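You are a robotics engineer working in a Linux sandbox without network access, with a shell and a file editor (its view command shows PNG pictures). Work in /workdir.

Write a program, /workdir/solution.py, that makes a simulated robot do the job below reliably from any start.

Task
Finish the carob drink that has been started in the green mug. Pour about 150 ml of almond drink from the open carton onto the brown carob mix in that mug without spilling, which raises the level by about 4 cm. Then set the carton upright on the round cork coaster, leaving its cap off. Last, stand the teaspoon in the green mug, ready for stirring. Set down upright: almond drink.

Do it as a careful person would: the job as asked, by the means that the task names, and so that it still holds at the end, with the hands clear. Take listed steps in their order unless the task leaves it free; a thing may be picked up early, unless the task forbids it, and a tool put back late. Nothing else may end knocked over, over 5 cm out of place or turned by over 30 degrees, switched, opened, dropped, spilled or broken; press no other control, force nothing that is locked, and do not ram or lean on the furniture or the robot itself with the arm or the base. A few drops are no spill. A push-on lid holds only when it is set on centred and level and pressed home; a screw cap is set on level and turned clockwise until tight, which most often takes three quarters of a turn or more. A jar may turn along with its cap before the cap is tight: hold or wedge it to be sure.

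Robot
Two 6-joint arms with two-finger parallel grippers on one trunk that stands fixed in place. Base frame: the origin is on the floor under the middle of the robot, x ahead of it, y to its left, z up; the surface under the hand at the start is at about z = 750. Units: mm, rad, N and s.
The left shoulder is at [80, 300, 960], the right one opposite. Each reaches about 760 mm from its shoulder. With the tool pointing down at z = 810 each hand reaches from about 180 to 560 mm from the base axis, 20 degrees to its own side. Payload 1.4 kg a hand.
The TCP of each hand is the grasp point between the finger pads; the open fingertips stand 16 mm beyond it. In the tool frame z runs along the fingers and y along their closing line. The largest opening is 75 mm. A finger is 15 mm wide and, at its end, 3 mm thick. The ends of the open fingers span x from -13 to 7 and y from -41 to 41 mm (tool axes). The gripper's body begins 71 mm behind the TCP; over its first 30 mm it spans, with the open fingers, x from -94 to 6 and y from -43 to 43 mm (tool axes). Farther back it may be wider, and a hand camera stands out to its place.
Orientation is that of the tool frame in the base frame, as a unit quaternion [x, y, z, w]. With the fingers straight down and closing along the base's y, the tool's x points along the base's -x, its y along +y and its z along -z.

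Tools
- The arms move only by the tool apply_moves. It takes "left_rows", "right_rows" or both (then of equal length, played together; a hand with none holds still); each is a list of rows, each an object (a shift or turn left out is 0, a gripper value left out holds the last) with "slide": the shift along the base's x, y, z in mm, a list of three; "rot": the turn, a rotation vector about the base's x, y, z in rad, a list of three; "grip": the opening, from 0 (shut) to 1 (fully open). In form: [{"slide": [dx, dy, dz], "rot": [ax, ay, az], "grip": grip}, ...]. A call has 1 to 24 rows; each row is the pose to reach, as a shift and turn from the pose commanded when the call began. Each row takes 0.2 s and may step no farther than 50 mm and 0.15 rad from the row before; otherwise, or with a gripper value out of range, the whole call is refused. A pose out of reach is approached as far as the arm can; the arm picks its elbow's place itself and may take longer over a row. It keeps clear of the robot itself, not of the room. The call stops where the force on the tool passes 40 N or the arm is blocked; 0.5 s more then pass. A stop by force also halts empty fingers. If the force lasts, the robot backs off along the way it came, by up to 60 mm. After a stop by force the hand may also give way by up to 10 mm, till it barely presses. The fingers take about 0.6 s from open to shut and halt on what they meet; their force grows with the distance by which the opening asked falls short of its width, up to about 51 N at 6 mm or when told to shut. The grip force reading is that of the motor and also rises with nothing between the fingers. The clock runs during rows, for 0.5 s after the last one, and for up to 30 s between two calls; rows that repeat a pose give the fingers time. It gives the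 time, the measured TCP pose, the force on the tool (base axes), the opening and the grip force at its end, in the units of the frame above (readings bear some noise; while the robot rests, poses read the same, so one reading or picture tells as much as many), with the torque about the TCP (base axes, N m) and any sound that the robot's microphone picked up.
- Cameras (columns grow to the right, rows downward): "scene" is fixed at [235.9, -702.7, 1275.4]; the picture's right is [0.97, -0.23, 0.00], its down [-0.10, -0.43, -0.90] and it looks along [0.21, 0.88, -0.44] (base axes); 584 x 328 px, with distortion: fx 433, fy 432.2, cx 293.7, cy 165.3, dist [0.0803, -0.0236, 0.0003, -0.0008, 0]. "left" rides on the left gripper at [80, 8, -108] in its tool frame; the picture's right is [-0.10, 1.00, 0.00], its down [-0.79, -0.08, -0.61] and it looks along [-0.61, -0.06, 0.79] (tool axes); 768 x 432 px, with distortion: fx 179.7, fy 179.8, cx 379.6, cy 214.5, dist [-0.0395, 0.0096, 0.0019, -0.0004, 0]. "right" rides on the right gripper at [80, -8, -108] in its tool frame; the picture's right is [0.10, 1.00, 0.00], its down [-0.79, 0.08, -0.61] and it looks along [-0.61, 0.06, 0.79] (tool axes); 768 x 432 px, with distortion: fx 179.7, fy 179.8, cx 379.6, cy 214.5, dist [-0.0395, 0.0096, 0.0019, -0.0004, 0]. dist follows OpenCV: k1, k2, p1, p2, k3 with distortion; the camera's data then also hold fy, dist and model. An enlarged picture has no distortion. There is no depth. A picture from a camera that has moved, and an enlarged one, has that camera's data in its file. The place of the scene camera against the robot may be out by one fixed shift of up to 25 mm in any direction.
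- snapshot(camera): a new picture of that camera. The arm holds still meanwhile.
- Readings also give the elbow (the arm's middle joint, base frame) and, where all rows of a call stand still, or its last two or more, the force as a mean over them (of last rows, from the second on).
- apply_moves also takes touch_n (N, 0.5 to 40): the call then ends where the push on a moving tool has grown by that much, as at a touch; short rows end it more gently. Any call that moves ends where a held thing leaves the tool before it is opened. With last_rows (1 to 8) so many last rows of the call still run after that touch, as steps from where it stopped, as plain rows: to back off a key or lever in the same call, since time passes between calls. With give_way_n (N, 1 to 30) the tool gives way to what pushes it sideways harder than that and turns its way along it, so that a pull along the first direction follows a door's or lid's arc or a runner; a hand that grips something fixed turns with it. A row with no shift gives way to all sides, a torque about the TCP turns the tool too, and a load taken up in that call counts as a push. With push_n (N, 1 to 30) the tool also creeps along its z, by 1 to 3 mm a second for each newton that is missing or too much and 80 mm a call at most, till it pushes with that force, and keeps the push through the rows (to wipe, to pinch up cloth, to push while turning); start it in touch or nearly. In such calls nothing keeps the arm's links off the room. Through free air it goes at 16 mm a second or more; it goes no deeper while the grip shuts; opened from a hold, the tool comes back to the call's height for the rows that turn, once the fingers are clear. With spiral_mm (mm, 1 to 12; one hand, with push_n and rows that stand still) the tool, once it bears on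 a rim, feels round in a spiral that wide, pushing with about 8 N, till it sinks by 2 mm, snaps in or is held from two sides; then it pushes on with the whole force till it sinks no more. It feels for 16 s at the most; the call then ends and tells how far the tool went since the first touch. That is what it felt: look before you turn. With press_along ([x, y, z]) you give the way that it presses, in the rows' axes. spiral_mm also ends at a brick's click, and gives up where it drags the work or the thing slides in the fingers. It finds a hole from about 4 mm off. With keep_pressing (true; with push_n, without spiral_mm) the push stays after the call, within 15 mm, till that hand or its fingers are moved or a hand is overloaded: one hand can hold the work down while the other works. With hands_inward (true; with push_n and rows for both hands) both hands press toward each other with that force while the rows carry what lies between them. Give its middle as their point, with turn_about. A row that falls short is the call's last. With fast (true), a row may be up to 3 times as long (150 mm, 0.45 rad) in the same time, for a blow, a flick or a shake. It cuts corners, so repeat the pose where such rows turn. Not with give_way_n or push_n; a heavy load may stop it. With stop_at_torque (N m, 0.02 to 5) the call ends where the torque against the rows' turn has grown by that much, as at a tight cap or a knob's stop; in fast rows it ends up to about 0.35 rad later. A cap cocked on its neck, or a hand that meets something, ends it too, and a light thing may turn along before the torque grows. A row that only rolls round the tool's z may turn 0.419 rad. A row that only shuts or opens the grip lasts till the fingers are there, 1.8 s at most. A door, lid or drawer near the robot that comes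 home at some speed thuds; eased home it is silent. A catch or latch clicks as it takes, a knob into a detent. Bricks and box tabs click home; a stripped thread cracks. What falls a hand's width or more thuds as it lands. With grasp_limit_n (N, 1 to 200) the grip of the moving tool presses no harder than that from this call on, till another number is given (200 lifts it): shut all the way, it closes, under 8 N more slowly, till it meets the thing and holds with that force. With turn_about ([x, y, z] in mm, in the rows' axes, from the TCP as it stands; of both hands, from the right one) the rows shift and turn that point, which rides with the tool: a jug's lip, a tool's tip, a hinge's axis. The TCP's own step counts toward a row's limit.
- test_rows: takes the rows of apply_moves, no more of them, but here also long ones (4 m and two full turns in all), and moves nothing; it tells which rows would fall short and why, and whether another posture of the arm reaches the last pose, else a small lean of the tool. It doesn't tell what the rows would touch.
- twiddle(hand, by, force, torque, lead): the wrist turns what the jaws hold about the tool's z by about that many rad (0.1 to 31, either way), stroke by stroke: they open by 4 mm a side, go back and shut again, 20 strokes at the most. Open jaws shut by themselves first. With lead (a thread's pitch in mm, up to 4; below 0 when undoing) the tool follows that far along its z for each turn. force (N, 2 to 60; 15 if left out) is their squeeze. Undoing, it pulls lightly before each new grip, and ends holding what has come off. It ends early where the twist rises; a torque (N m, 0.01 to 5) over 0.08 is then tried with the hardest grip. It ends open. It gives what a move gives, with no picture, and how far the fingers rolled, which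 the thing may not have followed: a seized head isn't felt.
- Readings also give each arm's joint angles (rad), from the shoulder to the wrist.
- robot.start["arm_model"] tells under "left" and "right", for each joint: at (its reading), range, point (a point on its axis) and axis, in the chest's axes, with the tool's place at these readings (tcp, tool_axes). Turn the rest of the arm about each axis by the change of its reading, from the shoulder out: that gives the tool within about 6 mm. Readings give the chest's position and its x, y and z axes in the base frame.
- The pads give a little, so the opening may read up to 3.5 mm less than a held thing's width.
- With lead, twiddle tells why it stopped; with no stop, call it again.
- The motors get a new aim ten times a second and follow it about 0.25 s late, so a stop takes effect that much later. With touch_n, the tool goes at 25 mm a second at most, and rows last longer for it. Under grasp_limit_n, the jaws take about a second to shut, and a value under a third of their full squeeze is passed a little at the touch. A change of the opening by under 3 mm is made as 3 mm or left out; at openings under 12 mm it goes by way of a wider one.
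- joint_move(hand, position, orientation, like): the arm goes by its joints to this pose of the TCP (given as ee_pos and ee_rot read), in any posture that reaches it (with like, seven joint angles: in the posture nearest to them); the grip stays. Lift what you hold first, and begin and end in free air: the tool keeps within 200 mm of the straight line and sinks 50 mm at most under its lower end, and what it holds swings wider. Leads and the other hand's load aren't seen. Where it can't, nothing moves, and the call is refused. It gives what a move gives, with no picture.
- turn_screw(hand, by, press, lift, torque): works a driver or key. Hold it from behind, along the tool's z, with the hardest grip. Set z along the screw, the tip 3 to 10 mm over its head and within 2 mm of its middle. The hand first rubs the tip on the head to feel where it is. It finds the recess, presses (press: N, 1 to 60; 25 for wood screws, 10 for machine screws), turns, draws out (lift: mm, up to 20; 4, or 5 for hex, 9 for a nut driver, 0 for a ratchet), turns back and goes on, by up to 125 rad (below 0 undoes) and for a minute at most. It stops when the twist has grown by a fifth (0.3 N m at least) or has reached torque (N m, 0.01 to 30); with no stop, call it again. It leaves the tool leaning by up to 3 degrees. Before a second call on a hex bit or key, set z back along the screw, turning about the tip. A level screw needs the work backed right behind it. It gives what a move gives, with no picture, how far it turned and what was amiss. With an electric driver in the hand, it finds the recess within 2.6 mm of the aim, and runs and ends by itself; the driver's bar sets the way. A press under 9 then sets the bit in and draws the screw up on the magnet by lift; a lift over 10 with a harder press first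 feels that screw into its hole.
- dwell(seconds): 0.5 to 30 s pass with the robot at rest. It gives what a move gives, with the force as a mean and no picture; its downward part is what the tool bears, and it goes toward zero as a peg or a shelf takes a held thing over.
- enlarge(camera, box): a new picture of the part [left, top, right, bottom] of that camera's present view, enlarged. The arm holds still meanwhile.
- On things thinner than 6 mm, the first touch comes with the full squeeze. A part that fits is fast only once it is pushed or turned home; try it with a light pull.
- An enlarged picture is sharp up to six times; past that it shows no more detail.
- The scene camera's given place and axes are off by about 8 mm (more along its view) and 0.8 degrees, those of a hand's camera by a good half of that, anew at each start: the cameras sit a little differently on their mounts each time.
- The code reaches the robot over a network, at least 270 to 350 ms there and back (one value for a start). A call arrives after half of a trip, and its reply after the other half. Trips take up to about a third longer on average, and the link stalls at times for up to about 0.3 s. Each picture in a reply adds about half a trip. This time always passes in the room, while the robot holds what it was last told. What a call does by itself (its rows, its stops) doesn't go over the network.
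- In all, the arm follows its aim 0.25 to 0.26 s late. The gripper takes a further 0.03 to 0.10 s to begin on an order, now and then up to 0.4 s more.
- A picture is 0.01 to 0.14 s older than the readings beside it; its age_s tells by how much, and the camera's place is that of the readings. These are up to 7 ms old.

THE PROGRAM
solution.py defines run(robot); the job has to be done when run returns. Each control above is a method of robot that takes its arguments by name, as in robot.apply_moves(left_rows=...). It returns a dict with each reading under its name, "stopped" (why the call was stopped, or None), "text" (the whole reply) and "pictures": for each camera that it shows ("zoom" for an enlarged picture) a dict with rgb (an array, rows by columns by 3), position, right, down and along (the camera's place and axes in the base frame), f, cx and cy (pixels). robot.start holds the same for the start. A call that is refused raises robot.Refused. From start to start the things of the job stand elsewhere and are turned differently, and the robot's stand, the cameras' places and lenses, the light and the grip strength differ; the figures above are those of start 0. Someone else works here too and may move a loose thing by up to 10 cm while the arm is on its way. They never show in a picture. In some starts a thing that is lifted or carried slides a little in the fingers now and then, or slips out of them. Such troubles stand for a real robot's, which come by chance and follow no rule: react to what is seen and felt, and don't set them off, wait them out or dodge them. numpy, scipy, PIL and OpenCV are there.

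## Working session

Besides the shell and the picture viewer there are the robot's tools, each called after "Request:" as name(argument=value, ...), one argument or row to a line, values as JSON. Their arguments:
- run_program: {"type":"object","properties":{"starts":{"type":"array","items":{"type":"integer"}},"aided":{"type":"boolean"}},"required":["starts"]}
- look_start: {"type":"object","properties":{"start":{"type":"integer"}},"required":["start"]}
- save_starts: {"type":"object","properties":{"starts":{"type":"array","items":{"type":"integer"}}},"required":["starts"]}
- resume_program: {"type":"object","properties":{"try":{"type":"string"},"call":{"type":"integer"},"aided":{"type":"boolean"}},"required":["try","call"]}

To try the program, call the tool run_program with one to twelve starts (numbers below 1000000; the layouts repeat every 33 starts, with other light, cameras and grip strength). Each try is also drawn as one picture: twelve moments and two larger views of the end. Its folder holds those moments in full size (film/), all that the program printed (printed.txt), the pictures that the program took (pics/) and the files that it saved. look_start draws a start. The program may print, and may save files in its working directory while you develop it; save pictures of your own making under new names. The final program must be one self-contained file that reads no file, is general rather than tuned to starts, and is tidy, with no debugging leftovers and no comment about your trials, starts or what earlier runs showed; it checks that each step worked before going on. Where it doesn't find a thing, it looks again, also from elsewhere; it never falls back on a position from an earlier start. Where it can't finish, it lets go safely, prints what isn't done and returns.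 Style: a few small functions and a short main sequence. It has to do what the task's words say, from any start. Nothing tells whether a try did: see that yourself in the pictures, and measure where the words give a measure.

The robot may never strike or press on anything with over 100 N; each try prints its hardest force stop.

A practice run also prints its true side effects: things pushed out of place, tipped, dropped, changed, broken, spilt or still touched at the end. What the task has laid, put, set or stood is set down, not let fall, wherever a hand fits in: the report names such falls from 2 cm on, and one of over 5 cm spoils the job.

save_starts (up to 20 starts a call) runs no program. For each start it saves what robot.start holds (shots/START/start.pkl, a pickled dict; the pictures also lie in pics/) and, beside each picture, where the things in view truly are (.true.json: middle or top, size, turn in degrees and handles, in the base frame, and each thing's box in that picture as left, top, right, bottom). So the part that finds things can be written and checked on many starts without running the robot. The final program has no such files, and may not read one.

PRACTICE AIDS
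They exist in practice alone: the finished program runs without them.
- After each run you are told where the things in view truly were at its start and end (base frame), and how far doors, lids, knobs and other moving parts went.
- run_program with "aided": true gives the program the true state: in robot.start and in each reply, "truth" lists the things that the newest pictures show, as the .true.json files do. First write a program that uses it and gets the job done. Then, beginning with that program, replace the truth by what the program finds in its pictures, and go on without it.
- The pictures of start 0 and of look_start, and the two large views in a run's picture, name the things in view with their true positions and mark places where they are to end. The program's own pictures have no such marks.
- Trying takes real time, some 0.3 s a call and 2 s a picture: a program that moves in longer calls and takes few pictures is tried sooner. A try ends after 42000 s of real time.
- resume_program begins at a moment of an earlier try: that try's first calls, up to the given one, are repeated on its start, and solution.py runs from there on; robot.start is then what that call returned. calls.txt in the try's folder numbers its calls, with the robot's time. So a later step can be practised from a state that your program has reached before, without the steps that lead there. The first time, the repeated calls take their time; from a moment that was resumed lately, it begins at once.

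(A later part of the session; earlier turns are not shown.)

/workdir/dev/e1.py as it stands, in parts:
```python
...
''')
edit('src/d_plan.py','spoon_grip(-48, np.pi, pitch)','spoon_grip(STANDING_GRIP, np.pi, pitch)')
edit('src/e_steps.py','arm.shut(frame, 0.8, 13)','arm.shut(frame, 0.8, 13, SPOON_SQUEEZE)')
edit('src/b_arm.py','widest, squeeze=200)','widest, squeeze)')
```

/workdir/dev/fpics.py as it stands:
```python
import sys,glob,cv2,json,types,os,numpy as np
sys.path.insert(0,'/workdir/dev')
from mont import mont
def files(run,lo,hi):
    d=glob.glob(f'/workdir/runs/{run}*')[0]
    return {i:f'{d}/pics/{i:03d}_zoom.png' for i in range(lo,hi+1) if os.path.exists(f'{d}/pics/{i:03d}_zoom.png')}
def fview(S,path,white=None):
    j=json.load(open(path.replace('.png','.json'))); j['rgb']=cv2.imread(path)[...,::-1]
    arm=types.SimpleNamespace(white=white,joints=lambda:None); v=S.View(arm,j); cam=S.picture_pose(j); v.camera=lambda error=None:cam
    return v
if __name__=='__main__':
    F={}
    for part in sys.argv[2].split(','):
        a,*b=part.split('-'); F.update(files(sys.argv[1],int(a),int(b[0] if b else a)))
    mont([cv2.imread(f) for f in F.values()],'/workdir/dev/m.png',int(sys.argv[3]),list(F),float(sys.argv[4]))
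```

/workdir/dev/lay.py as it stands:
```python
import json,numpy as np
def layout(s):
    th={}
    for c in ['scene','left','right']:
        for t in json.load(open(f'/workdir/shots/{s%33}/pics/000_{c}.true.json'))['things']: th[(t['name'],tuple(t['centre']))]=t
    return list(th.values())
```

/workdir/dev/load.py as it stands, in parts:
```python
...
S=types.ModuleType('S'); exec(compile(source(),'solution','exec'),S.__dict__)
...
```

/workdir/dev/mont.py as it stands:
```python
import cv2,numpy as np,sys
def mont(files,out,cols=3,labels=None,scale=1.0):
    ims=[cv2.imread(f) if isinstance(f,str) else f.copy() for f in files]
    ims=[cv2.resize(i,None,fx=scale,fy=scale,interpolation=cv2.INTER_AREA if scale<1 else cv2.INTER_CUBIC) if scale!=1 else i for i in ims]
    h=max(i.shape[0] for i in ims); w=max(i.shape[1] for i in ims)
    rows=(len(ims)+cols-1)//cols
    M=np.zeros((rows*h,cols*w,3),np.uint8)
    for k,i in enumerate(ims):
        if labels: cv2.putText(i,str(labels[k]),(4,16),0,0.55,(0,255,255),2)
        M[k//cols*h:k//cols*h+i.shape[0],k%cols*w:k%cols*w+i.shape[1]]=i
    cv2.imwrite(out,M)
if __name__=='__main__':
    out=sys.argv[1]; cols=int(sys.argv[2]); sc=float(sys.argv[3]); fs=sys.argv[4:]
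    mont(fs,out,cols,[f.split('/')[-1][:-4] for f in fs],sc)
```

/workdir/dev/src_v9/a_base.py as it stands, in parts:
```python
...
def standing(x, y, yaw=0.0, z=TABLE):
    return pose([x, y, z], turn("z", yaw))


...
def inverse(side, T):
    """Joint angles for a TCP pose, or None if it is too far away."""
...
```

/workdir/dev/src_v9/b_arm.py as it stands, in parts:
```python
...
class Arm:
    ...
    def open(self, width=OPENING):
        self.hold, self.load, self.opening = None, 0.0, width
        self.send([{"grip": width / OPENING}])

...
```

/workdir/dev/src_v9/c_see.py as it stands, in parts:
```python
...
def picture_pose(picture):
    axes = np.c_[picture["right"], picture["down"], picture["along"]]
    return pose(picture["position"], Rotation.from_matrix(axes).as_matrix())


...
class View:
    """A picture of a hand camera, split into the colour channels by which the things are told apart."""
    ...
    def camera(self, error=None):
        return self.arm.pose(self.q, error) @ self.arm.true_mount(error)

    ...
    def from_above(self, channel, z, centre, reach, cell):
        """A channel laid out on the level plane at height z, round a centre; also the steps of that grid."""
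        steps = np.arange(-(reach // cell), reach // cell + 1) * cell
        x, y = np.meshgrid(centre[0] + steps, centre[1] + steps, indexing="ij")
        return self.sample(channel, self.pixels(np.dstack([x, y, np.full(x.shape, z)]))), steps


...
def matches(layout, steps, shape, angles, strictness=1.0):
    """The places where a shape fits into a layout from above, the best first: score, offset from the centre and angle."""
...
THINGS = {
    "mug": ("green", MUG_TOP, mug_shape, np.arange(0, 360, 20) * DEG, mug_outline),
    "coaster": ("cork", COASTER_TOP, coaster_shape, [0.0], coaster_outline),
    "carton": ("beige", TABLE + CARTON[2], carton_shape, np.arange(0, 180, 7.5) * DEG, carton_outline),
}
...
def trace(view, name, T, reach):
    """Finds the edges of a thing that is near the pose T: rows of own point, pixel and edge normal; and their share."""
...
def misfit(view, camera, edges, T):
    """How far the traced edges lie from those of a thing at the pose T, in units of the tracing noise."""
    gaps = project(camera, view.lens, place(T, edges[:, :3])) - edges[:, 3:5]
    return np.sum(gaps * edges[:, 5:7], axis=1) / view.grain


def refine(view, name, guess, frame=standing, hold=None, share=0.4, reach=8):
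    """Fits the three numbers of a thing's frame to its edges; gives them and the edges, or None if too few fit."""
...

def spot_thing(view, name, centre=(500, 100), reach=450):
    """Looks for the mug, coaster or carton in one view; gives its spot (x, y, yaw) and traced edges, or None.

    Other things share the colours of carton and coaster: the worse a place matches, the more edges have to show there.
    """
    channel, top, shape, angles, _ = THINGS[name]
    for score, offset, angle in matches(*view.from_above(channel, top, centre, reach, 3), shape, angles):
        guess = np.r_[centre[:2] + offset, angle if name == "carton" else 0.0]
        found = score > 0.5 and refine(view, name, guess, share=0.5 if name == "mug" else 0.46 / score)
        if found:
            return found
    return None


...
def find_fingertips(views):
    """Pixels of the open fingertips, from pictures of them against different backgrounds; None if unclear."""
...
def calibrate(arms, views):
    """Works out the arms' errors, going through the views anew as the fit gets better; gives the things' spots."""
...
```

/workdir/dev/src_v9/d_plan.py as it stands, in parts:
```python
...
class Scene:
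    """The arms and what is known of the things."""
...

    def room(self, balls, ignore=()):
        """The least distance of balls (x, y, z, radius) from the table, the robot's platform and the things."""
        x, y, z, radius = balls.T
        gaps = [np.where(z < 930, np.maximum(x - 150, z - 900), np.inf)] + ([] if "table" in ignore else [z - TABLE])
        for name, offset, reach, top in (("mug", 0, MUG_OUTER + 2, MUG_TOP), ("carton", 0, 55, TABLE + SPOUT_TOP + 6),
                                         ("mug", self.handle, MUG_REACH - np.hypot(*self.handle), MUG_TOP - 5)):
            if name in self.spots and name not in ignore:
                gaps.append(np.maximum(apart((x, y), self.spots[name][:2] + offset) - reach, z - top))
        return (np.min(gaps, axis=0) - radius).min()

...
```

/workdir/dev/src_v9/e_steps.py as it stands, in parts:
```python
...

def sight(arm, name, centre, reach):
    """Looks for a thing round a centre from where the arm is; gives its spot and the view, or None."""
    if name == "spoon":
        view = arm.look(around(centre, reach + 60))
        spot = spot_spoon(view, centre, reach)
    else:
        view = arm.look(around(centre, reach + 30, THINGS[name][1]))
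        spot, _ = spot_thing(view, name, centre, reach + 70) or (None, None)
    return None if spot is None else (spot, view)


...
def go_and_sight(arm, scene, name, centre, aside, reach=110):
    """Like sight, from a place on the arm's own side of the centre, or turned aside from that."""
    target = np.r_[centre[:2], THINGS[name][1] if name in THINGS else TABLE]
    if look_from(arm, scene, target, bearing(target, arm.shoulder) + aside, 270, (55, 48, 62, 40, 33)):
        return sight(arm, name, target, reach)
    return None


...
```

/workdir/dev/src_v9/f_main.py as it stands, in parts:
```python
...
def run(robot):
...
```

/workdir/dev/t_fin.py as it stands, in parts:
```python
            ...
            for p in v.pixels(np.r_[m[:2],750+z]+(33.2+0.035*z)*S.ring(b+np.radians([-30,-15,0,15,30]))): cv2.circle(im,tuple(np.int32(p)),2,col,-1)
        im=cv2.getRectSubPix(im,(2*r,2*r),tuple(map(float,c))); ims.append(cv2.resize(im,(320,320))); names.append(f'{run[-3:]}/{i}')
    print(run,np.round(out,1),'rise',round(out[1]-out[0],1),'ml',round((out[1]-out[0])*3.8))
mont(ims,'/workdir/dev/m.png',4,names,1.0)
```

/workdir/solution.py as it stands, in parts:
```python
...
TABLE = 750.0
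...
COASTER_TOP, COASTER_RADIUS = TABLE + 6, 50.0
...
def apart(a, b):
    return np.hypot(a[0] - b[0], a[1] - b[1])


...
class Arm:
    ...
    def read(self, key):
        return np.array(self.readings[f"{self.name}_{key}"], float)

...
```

```bash
cd /workdir/dev; cat > recal.py <<'E'
from load import *
from fpics import *
def rebuild(run,survey):
    st=pickle.load(open(f'/workdir/shots/{run.split("start")[1]}/start.pkl','rb')); sc=S.Scene(types.SimpleNamespace(start=st)); F=files(run,0,999)
    def view(arm,i):
        j=json.load(open(F[i][:-3]+'json')); j['rgb']=cv2.imread(F[i])[...,::-1]
        q=S.inverse(arm.side,S.picture_pose(j)@np.linalg.inv(arm.mount)); arm.joints=lambda:q
        return S.View(arm,j)
    V=[]
    for arm,(looks,tips) in zip((sc.right,sc.left),survey):
        V+=[view(arm,i) for i in looks]; arm.tips=S.find_fingertips([view(arm,i) for i in tips])
    sc.spots=S.calibrate(sc.arms,V); return sc,view
E
cat > t_f2.py <<'E'
from recal import *
np.set_printoptions(precision=2,suppress=True,linewidth=200)
sc,view=rebuild('060_start406',(((6,10,14,16),(7,17)),((21,25,27,31),(22,32))))
print(sc.spots,sc.left.error/S.ERROR_SPREAD,sc.left.white)
for i in (123,125,127,134,137,139,144,146,155,164,166,221,225,232,234,239,241,246):
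    v=view(sc.left,i); ch,top,shape,angles,_=S.THINGS['carton']; c=np.array([690,8.]); out=[]
    for dz in (0,6):
        score,off,ang=next(S.matches(*v.from_above(ch,top+dz,c,180,3),shape,angles)); fr=lambda x,y,a:S.standing(x,y,a,750+dz)
        g=np.r_[c+off,ang]; r=S.refine(v,'carton',g,fr,share=0.01); e,f=S.trace(v,'carton',fr(*r[0]),4); q=f*np.mean(abs(S.misfit(v,v.camera(),e,fr(*r[0])))<3)
        out.append(f'score {score:.2f} at {r[0][:2].round()} {np.degrees(r[0][2]):.0f} edges {q:.2f} need {0.46/score:.2f}')
    print(i,S.spot_thing(v,'carton',c,180) is not None,' | '.join(out))
E
python3 t_f2.py
```

```text
{'coaster': array([690.04,   5.87,   0.  ]), 'mug': array([468.28, -47.63,   0.  ]), 'carton': array([462.02, 190.26,   2.27])} [-0.24 -0.29  1.62 -0.7   0.74 -0.24 -0.24  1.1   1.84 -1.4  -0.8   0.91 -1.79  0.3   0.38] [ 0.01 -0.01 -0.  ]
123 False score 0.65 at [713.  -9.] 159 edges 0.69 need 0.71 | score 0.66 at [703.  -3.] 155 edges 0.96 need 0.69
125 False score 0.80 at [705.  -8.] 155 edges 0.55 need 0.58 | score 0.80 at [700.  -2.] 155 edges 0.55 need 0.58
127 False score 0.48 at [712.  -7.] 153 edges 0.96 need 0.95 | score 0.50 at [702.  -5.] 153 edges 0.92 need 0.92
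134 True score 0.51 at [711.  -8.] 156 edges 0.92 need 0.90 | score 0.53 at [702.  -3.] 156 edges 0.92 need 0.87
137 True score 0.65 at [706. -10.] 156 edges 0.83 need 0.71 | score 0.66 at [700.  -5.] 155 edges 0.80 need 0.70
139 False score 0.68 at [709.   8.] 156 edges 0.53 need 0.68 | score 0.71 at [703.   4.] 156 edges 0.67 need 0.65
144 True score 0.70 at [709.   1.] 155 edges 0.97 need 0.66 | score 0.71 at [702.   0.] 155 edges 0.97 need 0.65
146 False score 0.52 at [715.   7.] 155 edges 0.86 need 0.88 | score 0.53 at [705.   4.] 157 edges 0.97 need 0.86
155 False score 0.54 at [712. -18.] 154 edges 0.75 need 0.85 | score 0.58 at [700. -10.] 154 edges 1.00 need 0.79
164 True score 0.59 at [703. -13.] 155 edges 1.00 need 0.78 | score 0.61 at [699.  -7.] 155 edges 1.00 need 0.76
166 True score 0.50 at [703. -17.] 156 edges 0.97 need 0.92 | score 0.52 at [699.  -9.] 155 edges 0.97 need 0.89
221 False score 0.59 at [715.  -9.] 160 edges 0.65 need 0.78 | score 0.62 at [704.  -2.] 155 edges 0.98 need 0.74
225 False score 0.49 at [712.  -8.] 154 edges 0.98 need 0.93 | score 0.51 at [702.  -4.] 154 edges 0.96 need 0.91
232 True score 0.53 at [710.  -8.] 156 edges 0.94 need 0.87 | score 0.53 at [702.  -2.] 156 edges 0.94 need 0.86
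234 True score 0.68 at [706.  -9.] 155 edges 0.84 need 0.67 | score 0.69 at [700.  -5.] 155 edges 0.84 need 0.66
239 False score 0.60 at [716. -11.] 161 edges 0.63 need 0.77 | score 0.63 at [704.  -4.] 155 edges 0.98 need 0.73
241 False score 0.51 at [712.  -4.] 154 edges 0.83 need 0.90 | score 0.53 at [703.  -1.] 155 edges 0.90 need 0.86
246 True score 0.59 at [708. -10.] 155 edges 0.94 need 0.78 | score 0.60 at [701.  -5.] 155 edges 0.94 need 0.76
```

```bash
cd /workdir; python3 - <<'E'
def sub(p,*pairs):
    s=open(p).read()
    for old,new in zip(pairs[::2],pairs[1::2]):
        assert s.count(old)==1,old
        s=s.replace(old,new)
    open(p,'w').write(s)
sub('src/c_see.py',
'def spot_thing(view, name, centre=(500, 100), reach=450):','def spot_thing(view, name, centre=(500, 100), reach=450, floor=TABLE):',
'matches(*view.from_above(channel, top, centre, reach, 3), shape, angles)','matches(*view.from_above(channel, top + floor - TABLE, centre, reach, 3), shape, angles)',
'''        found = score > 0.5 and refine(view, name, guess, share=0.5 if name == "mug" else 0.46 / score)
''','''        found = score > 0.5 and refine(view, name, guess, lambda *spot: standing(*spot, floor),
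                                       share=0.5 if name == "mug" else 0.46 / score)
''')
sub('src/d_plan.py',
'''    def room(self, balls, ignore=()):''','''    def floor(self, name):
        """The height of what a thing was last known to stand on."""
        if name == "carton" and {name, "coaster"} <= set(self.spots) and apart(self.spots[name], self.spots["coaster"]) < 40:
            return COASTER_TOP
        return TABLE

    def room(self, balls, ignore=()):''')
sub('src/e_steps.py',
'def sight(arm, name, centre, reach):','def sight(arm, name, centre, reach, floor=TABLE):',
'spot_thing(view, name, centre, reach + 70)','spot_thing(view, name, centre, reach + 70, floor)',
'return sight(arm, name, target, reach)','return sight(arm, name, target, reach, scene.floor(name))')
E
cat src/[a-y]_*.py > solution.py; python3 dev/lint.py solution.py | grep -v "unused local"; rm -rf dev/src_v10; cp -r src dev/src_v10; cd dev; python3 - <<'E'
from recal import *
sc,view=rebuild('060_start406',(((6,10,14,16),(7,17)),((21,25,27,31),(22,32))))
print(sc.floor('carton'),sc.floor('mug'),end=' '); sc.spots['carton']=sc.spots['coaster']+[5,5,0]; print(sc.floor('carton'),sc.floor('coaster'))
for i in (123,125,127,134,137,139,144,146,155,164,166,221,225,232,234,239,241,246):
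    r=S.spot_thing(view(sc.left,i),'carton',np.array([690,8.]),180,sc.floor('carton')); print(i,r and r[0][:2].round(),end='; ')
E
```

```text
lines 1647 prints 7 open( 1
750.0 750.0 756.0 750.0
123 [703.  -3.]; 125 None; 127 None; 134 [702.  -3.]; 137 [700.  -5.]; 139 [703.   4.]; 144 [702.   0.]; 146 [705.   4.]; 155 [700. -10.]; 164 [699.  -7.]; 166 [699.  -9.]; 221 [704.  -2.]; 225 [702.  -4.]; 232 [702.  -2.]; 234 [700.  -5.]; 239 [704.  -4.]; 241 [703.  -1.]; 246 [701.  -5.]; 
```

Request:
run_program(
  starts=[439,410,411,412,413,414,415,416,417,418,419,420],
  aided=false,
)

```text
start 439: the program ran to its end; ended at 264 s after 153 calls; force stops 0; side effects: none; picture: runs/062_start439/film.png
truly, at the start (base frame, mm): almond drink carton middle [459.0, 189.0, 851.0], turned 131.0 degrees; mug middle [464.0, -32.0, 797.0], turned 115.0 degrees; coaster middle [696.0, 8.0, 753.0], turned -158.0 degrees; teaspoon middle [430.0, -168.0, 757.0], turned 30.0 degrees; lid middle [550.0, 270.0, 755.0], turned -90.0 degrees; kitchen scale tare button middle [672.0, 391.0, 769.0], slid to -0.0 (shut 0.0, open 2.0); lid middle [777.0, 225.0, 849.0], turned -75.0 degrees; carob jar middle [777.0, 225.0, 801.0], turned -75.0 degrees; kitchen scale middle [755.0, 450.0, 759.0], turned -87.0 degrees; small dish middle [777.0, -395.0, 763.0], turned -90.0 degrees
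truly, at the end (base frame, mm): almond drink carton middle [694.0, 0.0, 857.0], turned 156.0 degrees; mug middle [464.0, -32.0, 797.0], turned 115.0 degrees; coaster middle [696.0, 8.0, 753.0], turned -158.0 degrees; teaspoon middle [490.0, -36.0, 820.0], turned -144.0 degrees
truly, parts that move: kitchen scale tare button slides from 0 (shut) to 2 (open) mm: -0 at the start, -0 to -0 on the way, -0 at the end; syrup bottle flip lid turns from 0 (shut) to 150 (open) degrees: -0 at the start, -0 to -0 on the way, -0 at the end
Done: the level has risen by 44 mm, the carton is on the coaster and the spoon stands in the mug.

start 410: the program ran to its end; ended at 402 s after 223 calls; force stops 0; side effects: none; picture: runs/062_start410/film.png
truly, at the start (base frame, mm): almond drink carton middle [370.0, 220.0, 851.0], turned 133.0 degrees; mug middle [557.0, -4.0, 797.0], turned -145.0 degrees; coaster middle [549.0, 241.0, 753.0], turned -49.0 degrees; teaspoon middle [515.0, -173.0, 757.0], turned -144.0 degrees; lid middle [400.0, 320.0, 755.0], turned -90.0 degrees; kitchen scale tare button middle [522.0, 441.0, 769.0], slid to -0.0 (shut 0.0, open 2.0); lid middle [685.0, 310.0, 849.0], turned -75.0 degrees; carob jar middle [685.0, 310.0, 801.0], turned -75.0 degrees; kitchen scale middle [605.0, 500.0, 759.0], turned -87.0 degrees; small dish middle [685.0, -310.0, 763.0], turned -90.0 degrees; small dish middle [725.0, 75.0, 763.0], turned -90.0 degrees; napkin middle [611.0, -576.0, 752.0], its own corners [[539.0, -491.0, 751.0], [536.0, -503.0, 752.0], [544.0, -500.0, 753.0], [546.0, -499.0, 755.0]], 27% lying open; lid middle [900.0, 465.0, 859.0], turned -82.0 degrees; almonds jar middle [900.0, 465.0, 806.0], turned -82.0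 degrees
truly, at the end (base frame, mm): almond drink carton middle [550.0, 234.0, 857.0], turned 174.0 degrees; mug middle [557.0, -4.0, 797.0], turned -145.0 degrees; coaster middle [549.0, 241.0, 753.0], turned -49.0 degrees; teaspoon middle [594.0, 7.0, 821.0], turned 178.0 degrees; lid middle [400.0, 320.0, 755.0], turned -90.0 degrees; kitchen scale tare button middle [522.0, 441.0, 769.0], slid to -0.0 (shut 0.0, open 2.0)
truly, parts that move: kitchen scale tare button slides from 0 (shut) to 2 (open) mm: -0 at the start, -0 to -0 on the way, -0 at the end; syrup bottle flip lid turns from 0 (shut) to 150 (open) degrees: -0 at the start, -0 to -0 on the way, -0 at the end
stand_spoon: the spoon could not be gripped
Done: the level has risen by 37 mm, the carton is on the coaster and the spoon stands in the mug.

start 411: the program ran to its end; ended at 274 s after 154 calls; force stops 0; side effects: none; picture: runs/062_start411/film.png
truly, at the start (base frame, mm): almond drink carton middle [440.0, 304.0, 851.0], turned 149.0 degrees; mug middle [480.0, 56.0, 797.0], turned 97.0 degrees; coaster middle [594.0, 186.0, 753.0], turned -91.0 degrees; teaspoon middle [492.0, -98.0, 757.0], turned -164.0 degrees; lid middle [350.0, 420.0, 755.0], turned -90.0 degrees; kitchen scale tare button middle [472.0, 541.0, 769.0], slid to -0.0 (shut 0.0, open 2.0); napkin middle [561.0, -476.0, 752.0], its own corners [[489.0, -391.0, 751.0], [486.0, -403.0, 752.0], [494.0, -400.0, 753.0], [496.0, -399.0, 755.0]], 27% lying open; kitchen scale middle [555.0, 600.0, 759.0], turned -87.0 degrees; small dish middle [672.0, -245.0, 763.0], turned -90.0 degrees; lid middle [672.0, 375.0, 849.0], turned -75.0 degrees; carob jar middle [672.0, 375.0, 801.0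], turned -75.0 degrees
truly, at the end (base frame, mm): almond drink carton middle [592.0, 180.0, 857.0], turned 169.0 degrees; mug middle [480.0, 56.0, 797.0], turned 97.0 degrees; coaster middle [594.0, 186.0, 753.0], turned -91.0 degrees; teaspoon middle [495.0, 52.0, 820.0], turned -138.0 degrees; lid middle [350.0, 420.0, 755.0], turned -90.0 degrees; kitchen scale tare button middle [472.0, 541.0, 769.0], slid to -0.0 (shut 0.0, open 2.0)
truly, parts that move: kitchen scale tare button slides from 0 (shut) to 2 (open) mm: -0 at the start, -0 to -0 on the way, -0 at the end; syrup bottle flip lid turns from 0 (shut) to 150 (open) degrees: -0 at the start, -0 to -0 on the way, -0 at the end
Done: the level has risen by 37 mm, the carton is on the coaster and the spoon stands in the mug.

start 412: the program ran to its end; ended at 228 s after 124 calls; force stops 0; side effects: none; picture: runs/062_start412/film.png
truly, at the start (base frame, mm): almond drink carton middle [350.0, 161.0, 851.0], turned -37.0 degrees; mug middle [395.0, 22.0, 797.0], turned -75.0 degrees; coaster middle [598.0, 157.0, 753.0], turned -9.0 degrees; teaspoon middle [450.0, -149.0, 757.0], turned 90.0 degrees; lid middle [350.0, 370.0, 755.0], turned -90.0 degrees; kitchen scale tare button middle [472.0, 491.0, 769.0], slid to -0.0 (shut 0.0, open 2.0); lid middle [676.0, 325.0, 849.0], turned -75.0 degrees; carob jar middle [676.0, 325.0, 801.0], turned -75.0 degrees; napkin middle [561.0, -526.0, 752.0], its own corners [[489.0, -441.0, 751.0], [486.0, -453.0, 752.0], [494.0, -450.0, 753.0], [496.0, -449.0, 755.0]], 27% lying open; small dish middle [676.0, -295.0, 763.0], turned -90.0 degrees; kitchen scale middle [555.0, 550.0, 759.0], turned -87.0 degrees; small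 dish middle [716.0, 90.0, 763.0], turned -90.0 degrees
truly, at the end (base frame, mm): almond drink carton middle [597.0, 152.0, 857.0], turned -13.0 degrees; mug middle [395.0, 22.0, 797.0], turned -74.0 degrees; coaster middle [598.0, 157.0, 753.0], turned -9.0 degrees; teaspoon middle [394.0, 48.0, 814.0], turned -138.0 degrees; lid middle [350.0, 370.0, 755.0], turned -90.0 degrees; kitchen scale tare button middle [472.0, 491.0, 769.0], slid to -0.0 (shut 0.0, open 2.0)
truly, parts that move: kitchen scale tare button slides from 0 (shut) to 2 (open) mm: -0 at the start, -0 to -0 on the way, -0 at the end; syrup bottle flip lid turns from 0 (shut) to 150 (open) degrees: -0 at the start, -0 to -0 on the way, -0 at the end
Done: the level has risen by 41 mm, the carton is on the coaster and the spoon stands in the mug.

start 413: the program ran to its end; ended at 254 s after 151 calls; force stops 0; side effects: none; picture: runs/062_start413/film.png
truly, at the start (base frame, mm): almond drink carton middle [399.0, 154.0, 851.0], turned -27.0 degrees; mug middle [490.0, -10.0, 797.0], turned -117.0 degrees; coaster middle [431.0, 290.0, 753.0], turned 41.0 degrees; teaspoon middle [618.0, -223.0, 757.0], turned -45.0 degrees; lid middle [538.0, 361.0, 849.0], turned -30.0 degrees; lid middle [339.0, 226.0, 755.0], turned -45.0 degrees; kitchen scale tare button middle [340.0, 398.0, 769.0], slid to -0.0 (shut 0.0, open 2.0); carob jar middle [538.0, 361.0, 801.0], turned -30.0 degrees; kitchen scale middle [357.0, 499.0, 759.0], turned -42.0 degrees; small dish middle [732.0, 223.0, 763.0], turned -45.0 degrees; lid middle [581.0, 623.0, 859.0], turned -37.0 degrees; almonds jar middle [581.0, 623.0, 806.0], turned -37.0 degrees; syrup bottle flip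 lid middle [817.0, 421.0, 921.0], turned to -0.0 degrees (shut 0.0, open 150.0); syrup bottle middle [817.0, 421.0, 833.0], turned -51.0 degrees
truly, at the end (base frame, mm): almond drink carton middle [426.0, 288.0, 857.0], turned -19.0 degrees; mug middle [490.0, -10.0, 797.0], turned -117.0 degrees; coaster middle [431.0, 290.0, 753.0], turned 41.0 degrees; teaspoon middle [515.0, 19.0, 821.0], turned -158.0 degrees; lid middle [538.0, 361.0, 849.0], turned -30.0 degrees; kitchen scale tare button middle [340.0, 398.0, 769.0], slid to -0.0 (shut 0.0, open 2.0); kitchen scale middle [357.0, 499.0, 759.0], turned -42.0 degrees; carob jar middle [538.0, 361.0, 801.0], turned -30.0 degrees; lid middle [581.0, 623.0, 859.0], turned -37.0 degrees; lid middle [339.0, 226.0, 755.0], turned -45.0 degrees
truly, parts that move: kitchen scale tare button slides from 0 (shut) to 2 (open) mm: -0 at the start, -0 to -0 on the way, -0 at the end; syrup bottle flip lid turns from 0 (shut) to 150 (open) degrees: -0 at the start, -0 to -0 on the way, -0 at the end
Done: the level has risen by 41 mm, the carton is on the coaster and the spoon stands in the mug.

start 414: the program ran to its end; ended at 286 s after 172 calls; force stops 0; side effects: none; picture: runs/062_start414/film.png
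truly, at the start (base frame, mm): almond drink carton middle [386.0, 211.0, 851.0], turned -136.0 degrees; mug middle [444.0, 29.0, 797.0], turned 10.0 degrees; coaster middle [652.0, 221.0, 753.0], turned -100.0 degrees; teaspoon middle [604.0, -133.0, 757.0], turned 37.0 degrees; lid middle [450.0, 470.0, 755.0], turned -90.0 degrees; lid middle [735.0, 367.0, 849.0], turned -75.0 degrees; carob jar middle [735.0, 367.0, 801.0], turned -75.0 degrees; napkin middle [661.0, -426.0, 752.0], its own corners [[589.0, -341.0, 751.0], [586.0, -353.0, 752.0], [594.0, -350.0, 753.0], [596.0, -349.0, 755.0]], 27% lying open; kitchen scale tare button middle [572.0, 591.0, 769.0], slid to -0.0 (shut 0.0, open 2.0); small dish middle [775.0, 131.0, 763.0], turned -90.0 degrees; small dish middle [735.0, -253.0, 763.0], turned -90.0 degrees; kitchen scale middle [655.0, 650.0, 759.0], turned -87.0 degrees
truly, at the end (base frame, mm): almond drink carton middle [653.0, 221.0, 857.0], turned 172.0 degrees; mug middle [444.0, 29.0, 797.0], turned 10.0 degrees; coaster middle [652.0, 221.0, 753.0], turned -100.0 degrees; teaspoon middle [438.0, 42.0, 820.0], turned -134.0 degrees; lid middle [450.0, 470.0, 755.0], turned -90.0 degrees
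truly, parts that move: kitchen scale tare button slides from 0 (shut) to 2 (open) mm: -0 at the start, -0 to -0 on the way, -0 at the end; syrup bottle flip lid turns from 0 (shut) to 150 (open) degrees: -0 at the start, -0 to -0 on the way, -0 at the end
Done: the level has risen by 40 mm, the carton is on the coaster and the spoon stands in the mug.

start 415: the program ran to its end; ended at 219 s after 126 calls; force stops 0; side effects: none; picture: runs/062_start415/film.png
truly, at the start (base frame, mm): almond drink carton middle [399.0, 209.0, 851.0], turned 21.0 degrees; mug middle [471.0, 38.0, 797.0], turned 151.0 degrees; coaster middle [538.0, 203.0, 753.0], turned -39.0 degrees; teaspoon middle [277.0, -59.0, 757.0], turned 105.0 degrees; lid middle [625.0, 375.0, 849.0], turned -75.0 degrees; carob jar middle [625.0, 375.0, 801.0], turned -75.0 degrees; napkin middle [511.0, -476.0, 752.0], its own corners [[439.0, -391.0, 751.0], [436.0, -403.0, 752.0], [444.0, -400.0, 753.0], [446.0, -399.0, 755.0]], 27% lying open; small dish middle [664.0, 140.0, 763.0], turned -90.0 degrees; small dish middle [625.0, -245.0, 763.0], turned -90.0 degrees; kitchen scale tare button middle [422.0, 541.0, 769.0], slid to -0.0 (shut 0.0, open 2.0); kitchen scale middle [505.0, 600.0, 759.0], turned -87.0 degrees; painted mug middle [740.0, 2.0, 801.0], turned -90.0 degrees; syrup bottle middle [865.0, 220.0, 833.0], turned -96.0 degrees; syrup bottle flip lid middle [865.0, 220.0, 921.0], turned to -0.0 degrees (shut 0.0, open 150.0); lid middle [870.0, 115.0, 844.0], turned -80.0 degrees; lid middle [840.0, 530.0, 859.0], turned -82.0 degrees
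truly, at the end (base frame, mm): almond drink carton middle [539.0, 200.0, 857.0], turned -11.0 degrees; mug middle [471.0, 38.0, 797.0], turned 151.0 degrees; coaster middle [538.0, 203.0, 753.0], turned -39.0 degrees; teaspoon middle [500.0, 45.0, 820.0], turned -142.0 degrees; lid middle [300.0, 420.0, 755.0], turned -90.0 degrees; kitchen scale tare button middle [422.0, 541.0, 769.0], slid to -0.0 (shut 0.0, open 2.0); lid middle [625.0, 375.0, 849.0], turned -75.0 degrees
truly, parts that move: kitchen scale tare button slides from 0 (shut) to 2 (open) mm: -0 at the start, -0 to -0 on the way, -0 at the end; syrup bottle flip lid turns from 0 (shut) to 150 (open) degrees: -0 at the start, -0 to -0 on the way, -0 at the end
Done: the level has risen by 36 mm, the carton is on the coaster and the spoon stands in the mug.

start 416: the program ran to its end; ended at 277 s after 152 calls; force stops 0; side effects: none; picture: runs/062_start416/film.png
truly, at the start (base frame, mm): almond drink carton middle [458.0, 291.0, 851.0], turned -76.0 degrees; mug middle [385.0, 138.0, 797.0], turned -130.0 degrees; coaster middle [643.0, 265.0, 753.0], turned -87.0 degrees; teaspoon middle [447.0, -176.0, 757.0], turned -123.0 degrees; lid middle [350.0, 420.0, 755.0], turned -90.0 degrees; napkin middle [561.0, -476.0, 752.0], its own corners [[489.0, -391.0, 751.0], [486.0, -403.0, 752.0], [494.0, -400.0, 753.0], [496.0, -399.0, 755.0]], 27% lying open; small dish middle [669.0, -245.0, 763.0], turned -90.0 degrees; kitchen scale tare button middle [472.0, 541.0, 769.0], slid to -0.0 (shut 0.0, open 2.0); lid middle [669.0, 375.0, 849.0], turned -75.0 degrees; carob jar middle [669.0, 375.0, 801.0], turned -75.0 degrees; kitchen scale middle [555.0, 600.0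, 759.0], turned -87.0 degrees
truly, at the end (base frame, mm): almond drink carton middle [653.0, 261.0, 857.0], turned -3.0 degrees; mug middle [385.0, 138.0, 797.0], turned -130.0 degrees; coaster middle [643.0, 265.0, 753.0], turned -87.0 degrees; teaspoon middle [393.0, 172.0, 820.0], turned -95.0 degrees; lid middle [350.0, 420.0, 755.0], turned -90.0 degrees; kitchen scale tare button middle [472.0, 541.0, 769.0], slid to -0.0 (shut 0.0, open 2.0)
truly, parts that move: kitchen scale tare button slides from 0 (shut) to 2 (open) mm: -0 at the start, -0 to -0 on the way, -0 at the end; syrup bottle flip lid turns from 0 (shut) to 150 (open) degrees: -0 at the start, -0 to -0 on the way, -0 at the end
Done: the level has risen by 39 mm, the carton is on the coaster and the spoon stands in the mug.

start 417: the program ran to its end; ended at 222 s after 131 calls; force stops 0; side effects: none; picture: runs/062_start417/film.png
truly, at the start (base frame, mm): almond drink carton middle [461.0, 271.0, 851.0], turned 159.0 degrees; mug middle [426.0, 38.0, 797.0], turned 45.0 degrees; coaster middle [592.0, 109.0, 753.0], turned 69.0 degrees; teaspoon middle [313.0, -229.0, 757.0], turned -146.0 degrees; lid middle [400.0, 420.0, 755.0], turned -90.0 degrees; napkin middle [611.0, -476.0, 752.0], its own corners [[539.0, -391.0, 751.0], [536.0, -403.0, 752.0], [544.0, -400.0, 753.0], [546.0, -399.0, 755.0]], 27% lying open; small dish middle [685.0, -294.0, 763.0], turned -90.0 degrees; kitchen scale tare button middle [522.0, 541.0, 769.0], slid to -0.0 (shut 0.0, open 2.0); lid middle [685.0, 326.0, 849.0], turned -75.0 degrees; carob jar middle [685.0, 326.0, 801.0], turned -75.0 degrees; kitchen scale middle [605.0, 600.0, 759.0], turned -87.0 degrees
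truly, at the end (base frame, mm): almond drink carton middle [591.0, 108.0, 857.0], turned 161.0 degrees; mug middle [426.0, 38.0, 797.0], turned 45.0 degrees; coaster middle [592.0, 109.0, 753.0], turned 69.0 degrees; teaspoon middle [423.0, 41.0, 819.0], turned -135.0 degrees; lid middle [400.0, 420.0, 755.0], turned -90.0 degrees
truly, parts that move: kitchen scale tare button slides from 0 (shut) to 2 (open) mm: -0 at the start, -0 to -0 on the way, -0 at the end; syrup bottle flip lid turns from 0 (shut) to 150 (open) degrees: -0 at the start, -0 to -0 on the way, -0 at the end
Done: the level has risen by 38 mm, the carton is on the coaster and the spoon stands in the mug.

start 418: the program ran to its end; ended at 267 s after 165 calls; force stops 0; side effects: none; picture: runs/062_start418/film.png
truly, at the start (base frame, mm): almond drink carton middle [413.0, 233.0, 851.0], turned -25.0 degrees; mug middle [403.0, 5.0, 797.0], turned 69.0 degrees; coaster middle [595.0, 213.0, 753.0], turned 100.0 degrees; teaspoon middle [485.0, -257.0, 757.0], turned 131.0 degrees; lid middle [400.0, 320.0, 755.0], turned -90.0 degrees; kitchen scale tare button middle [522.0, 441.0, 769.0], slid to -0.0 (shut 0.0, open 2.0); lid middle [721.0, 275.0, 849.0], turned -75.0 degrees; carob jar middle [721.0, 275.0, 801.0], turned -75.0 degrees; kitchen scale middle [605.0, 500.0, 759.0], turned -87.0 degrees; small dish middle [721.0, -345.0, 763.0], turned -90.0 degrees; napkin middle [611.0, -576.0, 752.0], its own corners [[539.0, -491.0, 751.0], [536.0, -503.0, 752.0], [544.0, -500.0, 753.0], [546.0, -499.0, 755.0]], 27% lying open; small dish middle [760.0, 40.0, 763.0], turned -90.0 degrees
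truly, at the end (base frame, mm): almond drink carton middle [595.0, 208.0, 857.0], turned -10.0 degrees; mug middle [403.0, 5.0, 797.0], turned 69.0 degrees; coaster middle [595.0, 213.0, 753.0], turned 100.0 degrees; teaspoon middle [404.0, 8.0, 820.0], turned -145.0 degrees; lid middle [400.0, 320.0, 755.0], turned -90.0 degrees; kitchen scale tare button middle [522.0, 441.0, 769.0], slid to -0.0 (shut 0.0, open 2.0)
truly, parts that move: kitchen scale tare button slides from 0 (shut) to 2 (open) mm: -0 at the start, -0 to -0 on the way, -0 at the end; syrup bottle flip lid turns from 0 (shut) to 150 (open) degrees: -0 at the start, -0 to -0 on the way, -0 at the end
Done: the level has risen by 36 mm, the carton is on the coaster and the spoon stands in the mug.

start 419: the program ran to its end; ended at 354 s after 203 calls; force stops 0; side effects: none; picture: runs/062_start419/film.png
truly, at the start (base frame, mm): almond drink carton middle [416.0, 268.0, 851.0], turned -147.0 degrees; mug middle [545.0, 20.0, 797.0], turned 89.0 degrees; coaster middle [572.0, 192.0, 753.0], turned 77.0 degrees; teaspoon middle [340.0, -144.0, 757.0], turned 70.0 degrees; lid middle [654.0, 325.0, 849.0], turned -75.0 degrees; lid middle [400.0, 370.0, 755.0], turned -90.0 degrees; carob jar middle [654.0, 325.0, 801.0], turned -75.0 degrees; kitchen scale tare button middle [522.0, 491.0, 769.0], slid to -0.0 (shut 0.0, open 2.0); small dish middle [654.0, -295.0, 763.0], turned -90.0 degrees; kitchen scale middle [605.0, 550.0, 759.0], turned -87.0 degrees; small dish middle [694.0, 90.0, 763.0], turned -90.0 degrees; napkin middle [611.0, -526.0, 752.0], its own corners [[539.0, -441.0, 751.0], [536.0, -453.0, 752.0], [544.0, -450.0, 753.0], [546.0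, -449.0, 755.0]], 27% lying open; lid middle [869.0, 480.0, 859.0], turned -82.0 degrees; almonds jar middle [869.0, 480.0, 806.0], turned -82.0 degrees; syrup bottle flip lid middle [894.0, 170.0, 921.0], turned to -0.0 degrees (shut 0.0, open 150.0); syrup bottle middle [894.0, 170.0, 833.0], turned -96.0 degrees
truly, at the end (base frame, mm): almond drink carton middle [573.0, 190.0, 857.0], turned 169.0 degrees; mug middle [545.0, 20.0, 797.0], turned 89.0 degrees; coaster middle [572.0, 192.0, 753.0], turned 77.0 degrees; teaspoon middle [559.0, 14.0, 819.0], turned -145.0 degrees; lid middle [400.0, 370.0, 755.0], turned -90.0 degrees; kitchen scale tare button middle [522.0, 491.0, 769.0], slid to -0.0 (shut 0.0, open 2.0)
truly, parts that move: kitchen scale tare button slides from 0 (shut) to 2 (open) mm: -0 at the start, -0 to -0 on the way, -0 at the end; syrup bottle flip lid turns from 0 (shut) to 150 (open) degrees: -0 at the start, -0 to -0 on the way, -0 at the end
stand_spoon: the right hand lost what it held
Done: the level has risen by 36 mm, the carton is on the coaster and the spoon stands in the mug.

start 420: the program ran to its end; ended at 240 s after 138 calls; force stops 0; side effects: none; picture: runs/062_start420/film.png
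truly, at the start (base frame, mm): almond drink carton middle [447.0, 139.0, 851.0], turned 59.0 degrees; mug middle [603.0, -38.0, 797.0], turned 3.0 degrees; coaster middle [588.0, 72.0, 753.0], turned -174.0 degrees; teaspoon middle [428.0, -51.0, 757.0], turned 105.0 degrees; lid middle [400.0, 370.0, 755.0], turned -90.0 degrees; kitchen scale tare button middle [522.0, 491.0, 769.0], slid to -0.0 (shut 0.0, open 2.0); lid middle [685.0, 264.0, 849.0], turned -75.0 degrees; carob jar middle [685.0, 264.0, 801.0], turned -75.0 degrees; small dish middle [685.0, -356.0, 763.0], turned -90.0 degrees; napkin middle [611.0, -526.0, 752.0], its own corners [[539.0, -441.0, 751.0], [536.0, -453.0, 752.0], [544.0, -450.0, 753.0], [546.0, -449.0, 755.0]], 27% lying open; kitchen scale middle [605.0, 550.0, 759.0], turned -87.0 degrees; small dish middle [725.0, 29.0, 763.0], turned -90.0 degrees
truly, at the end (base frame, mm): almond drink carton middle [578.0, 72.0, 857.0], turned -23.0 degrees; mug middle [603.0, -38.0, 797.0], turned 3.0 degrees; coaster middle [588.0, 72.0, 753.0], turned -174.0 degrees; teaspoon middle [600.0, -27.0, 819.0], turned -151.0 degrees; lid middle [400.0, 370.0, 755.0], turned -90.0 degrees; kitchen scale tare button middle [522.0, 491.0, 769.0], slid to -0.0 (shut 0.0, open 2.0)
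truly, parts that move: kitchen scale tare button slides from 0 (shut) to 2 (open) mm: -0 at the start, -0 to -0 on the way, -0 at the end; syrup bottle flip lid turns from 0 (shut) to 150 (open) degrees: -0 at the start, -0 to -0 on the way, -0 at the end
Done: the level has risen by 39 mm, the carton is on the coaster and the spoon stands in the mug.
```

```bash
cd /workdir/dev; python3 - <<'E'
import cv2,numpy as np
ims=[cv2.imread(f'../runs/062_start{s}/film.png') for s in [439,*range(410,421)]]
cv2.imwrite('m1.png',cv2.resize(np.vstack([np.hstack([i[620:980,:640] for i in ims[k:k+3]]) for k in (0,3,6,9)]),None,fx=0.8,fy=0.8,interpolation=cv2.INTER_AREA))
from fpics import *
L=[(s,files(f'062_start{s}',0,400)) for s in [439,*range(410,421)]]
mont([cv2.imread(F[max(F)]) for s,F in L],'m2.png',4,[s for s,F in L],0.48)
E
sed -i "s/^for run in .*/for run in [f'062_start{s}' for s in [439,*range(410,421)]]:/; s/(320,320)/(250,250)/; s/m.png',4,/m.png',6,/" t_fin.py; python3 t_fin.py
```

```text
062_start439 [22.  67.1] rise 45.2 ml 172
062_start410 [17.1 55.5] rise 38.4 ml 146
062_start411 [15.4 54.4] rise 39.0 ml 148Traceback (most recent call last):
  File "/workdir/dev/t_fin.py", line 12, in <module>
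    v=fview(S,F[i],white); m=S.spot_thing(v,'mug',mug,130)[0]; h=S.drink_level(v,m,*rng); out.append(h)
                             ~~~~~~~~~~~~~~~~~~~~~~~~~~~~~^^^
TypeError: 'NoneType' object is not subscriptable
```

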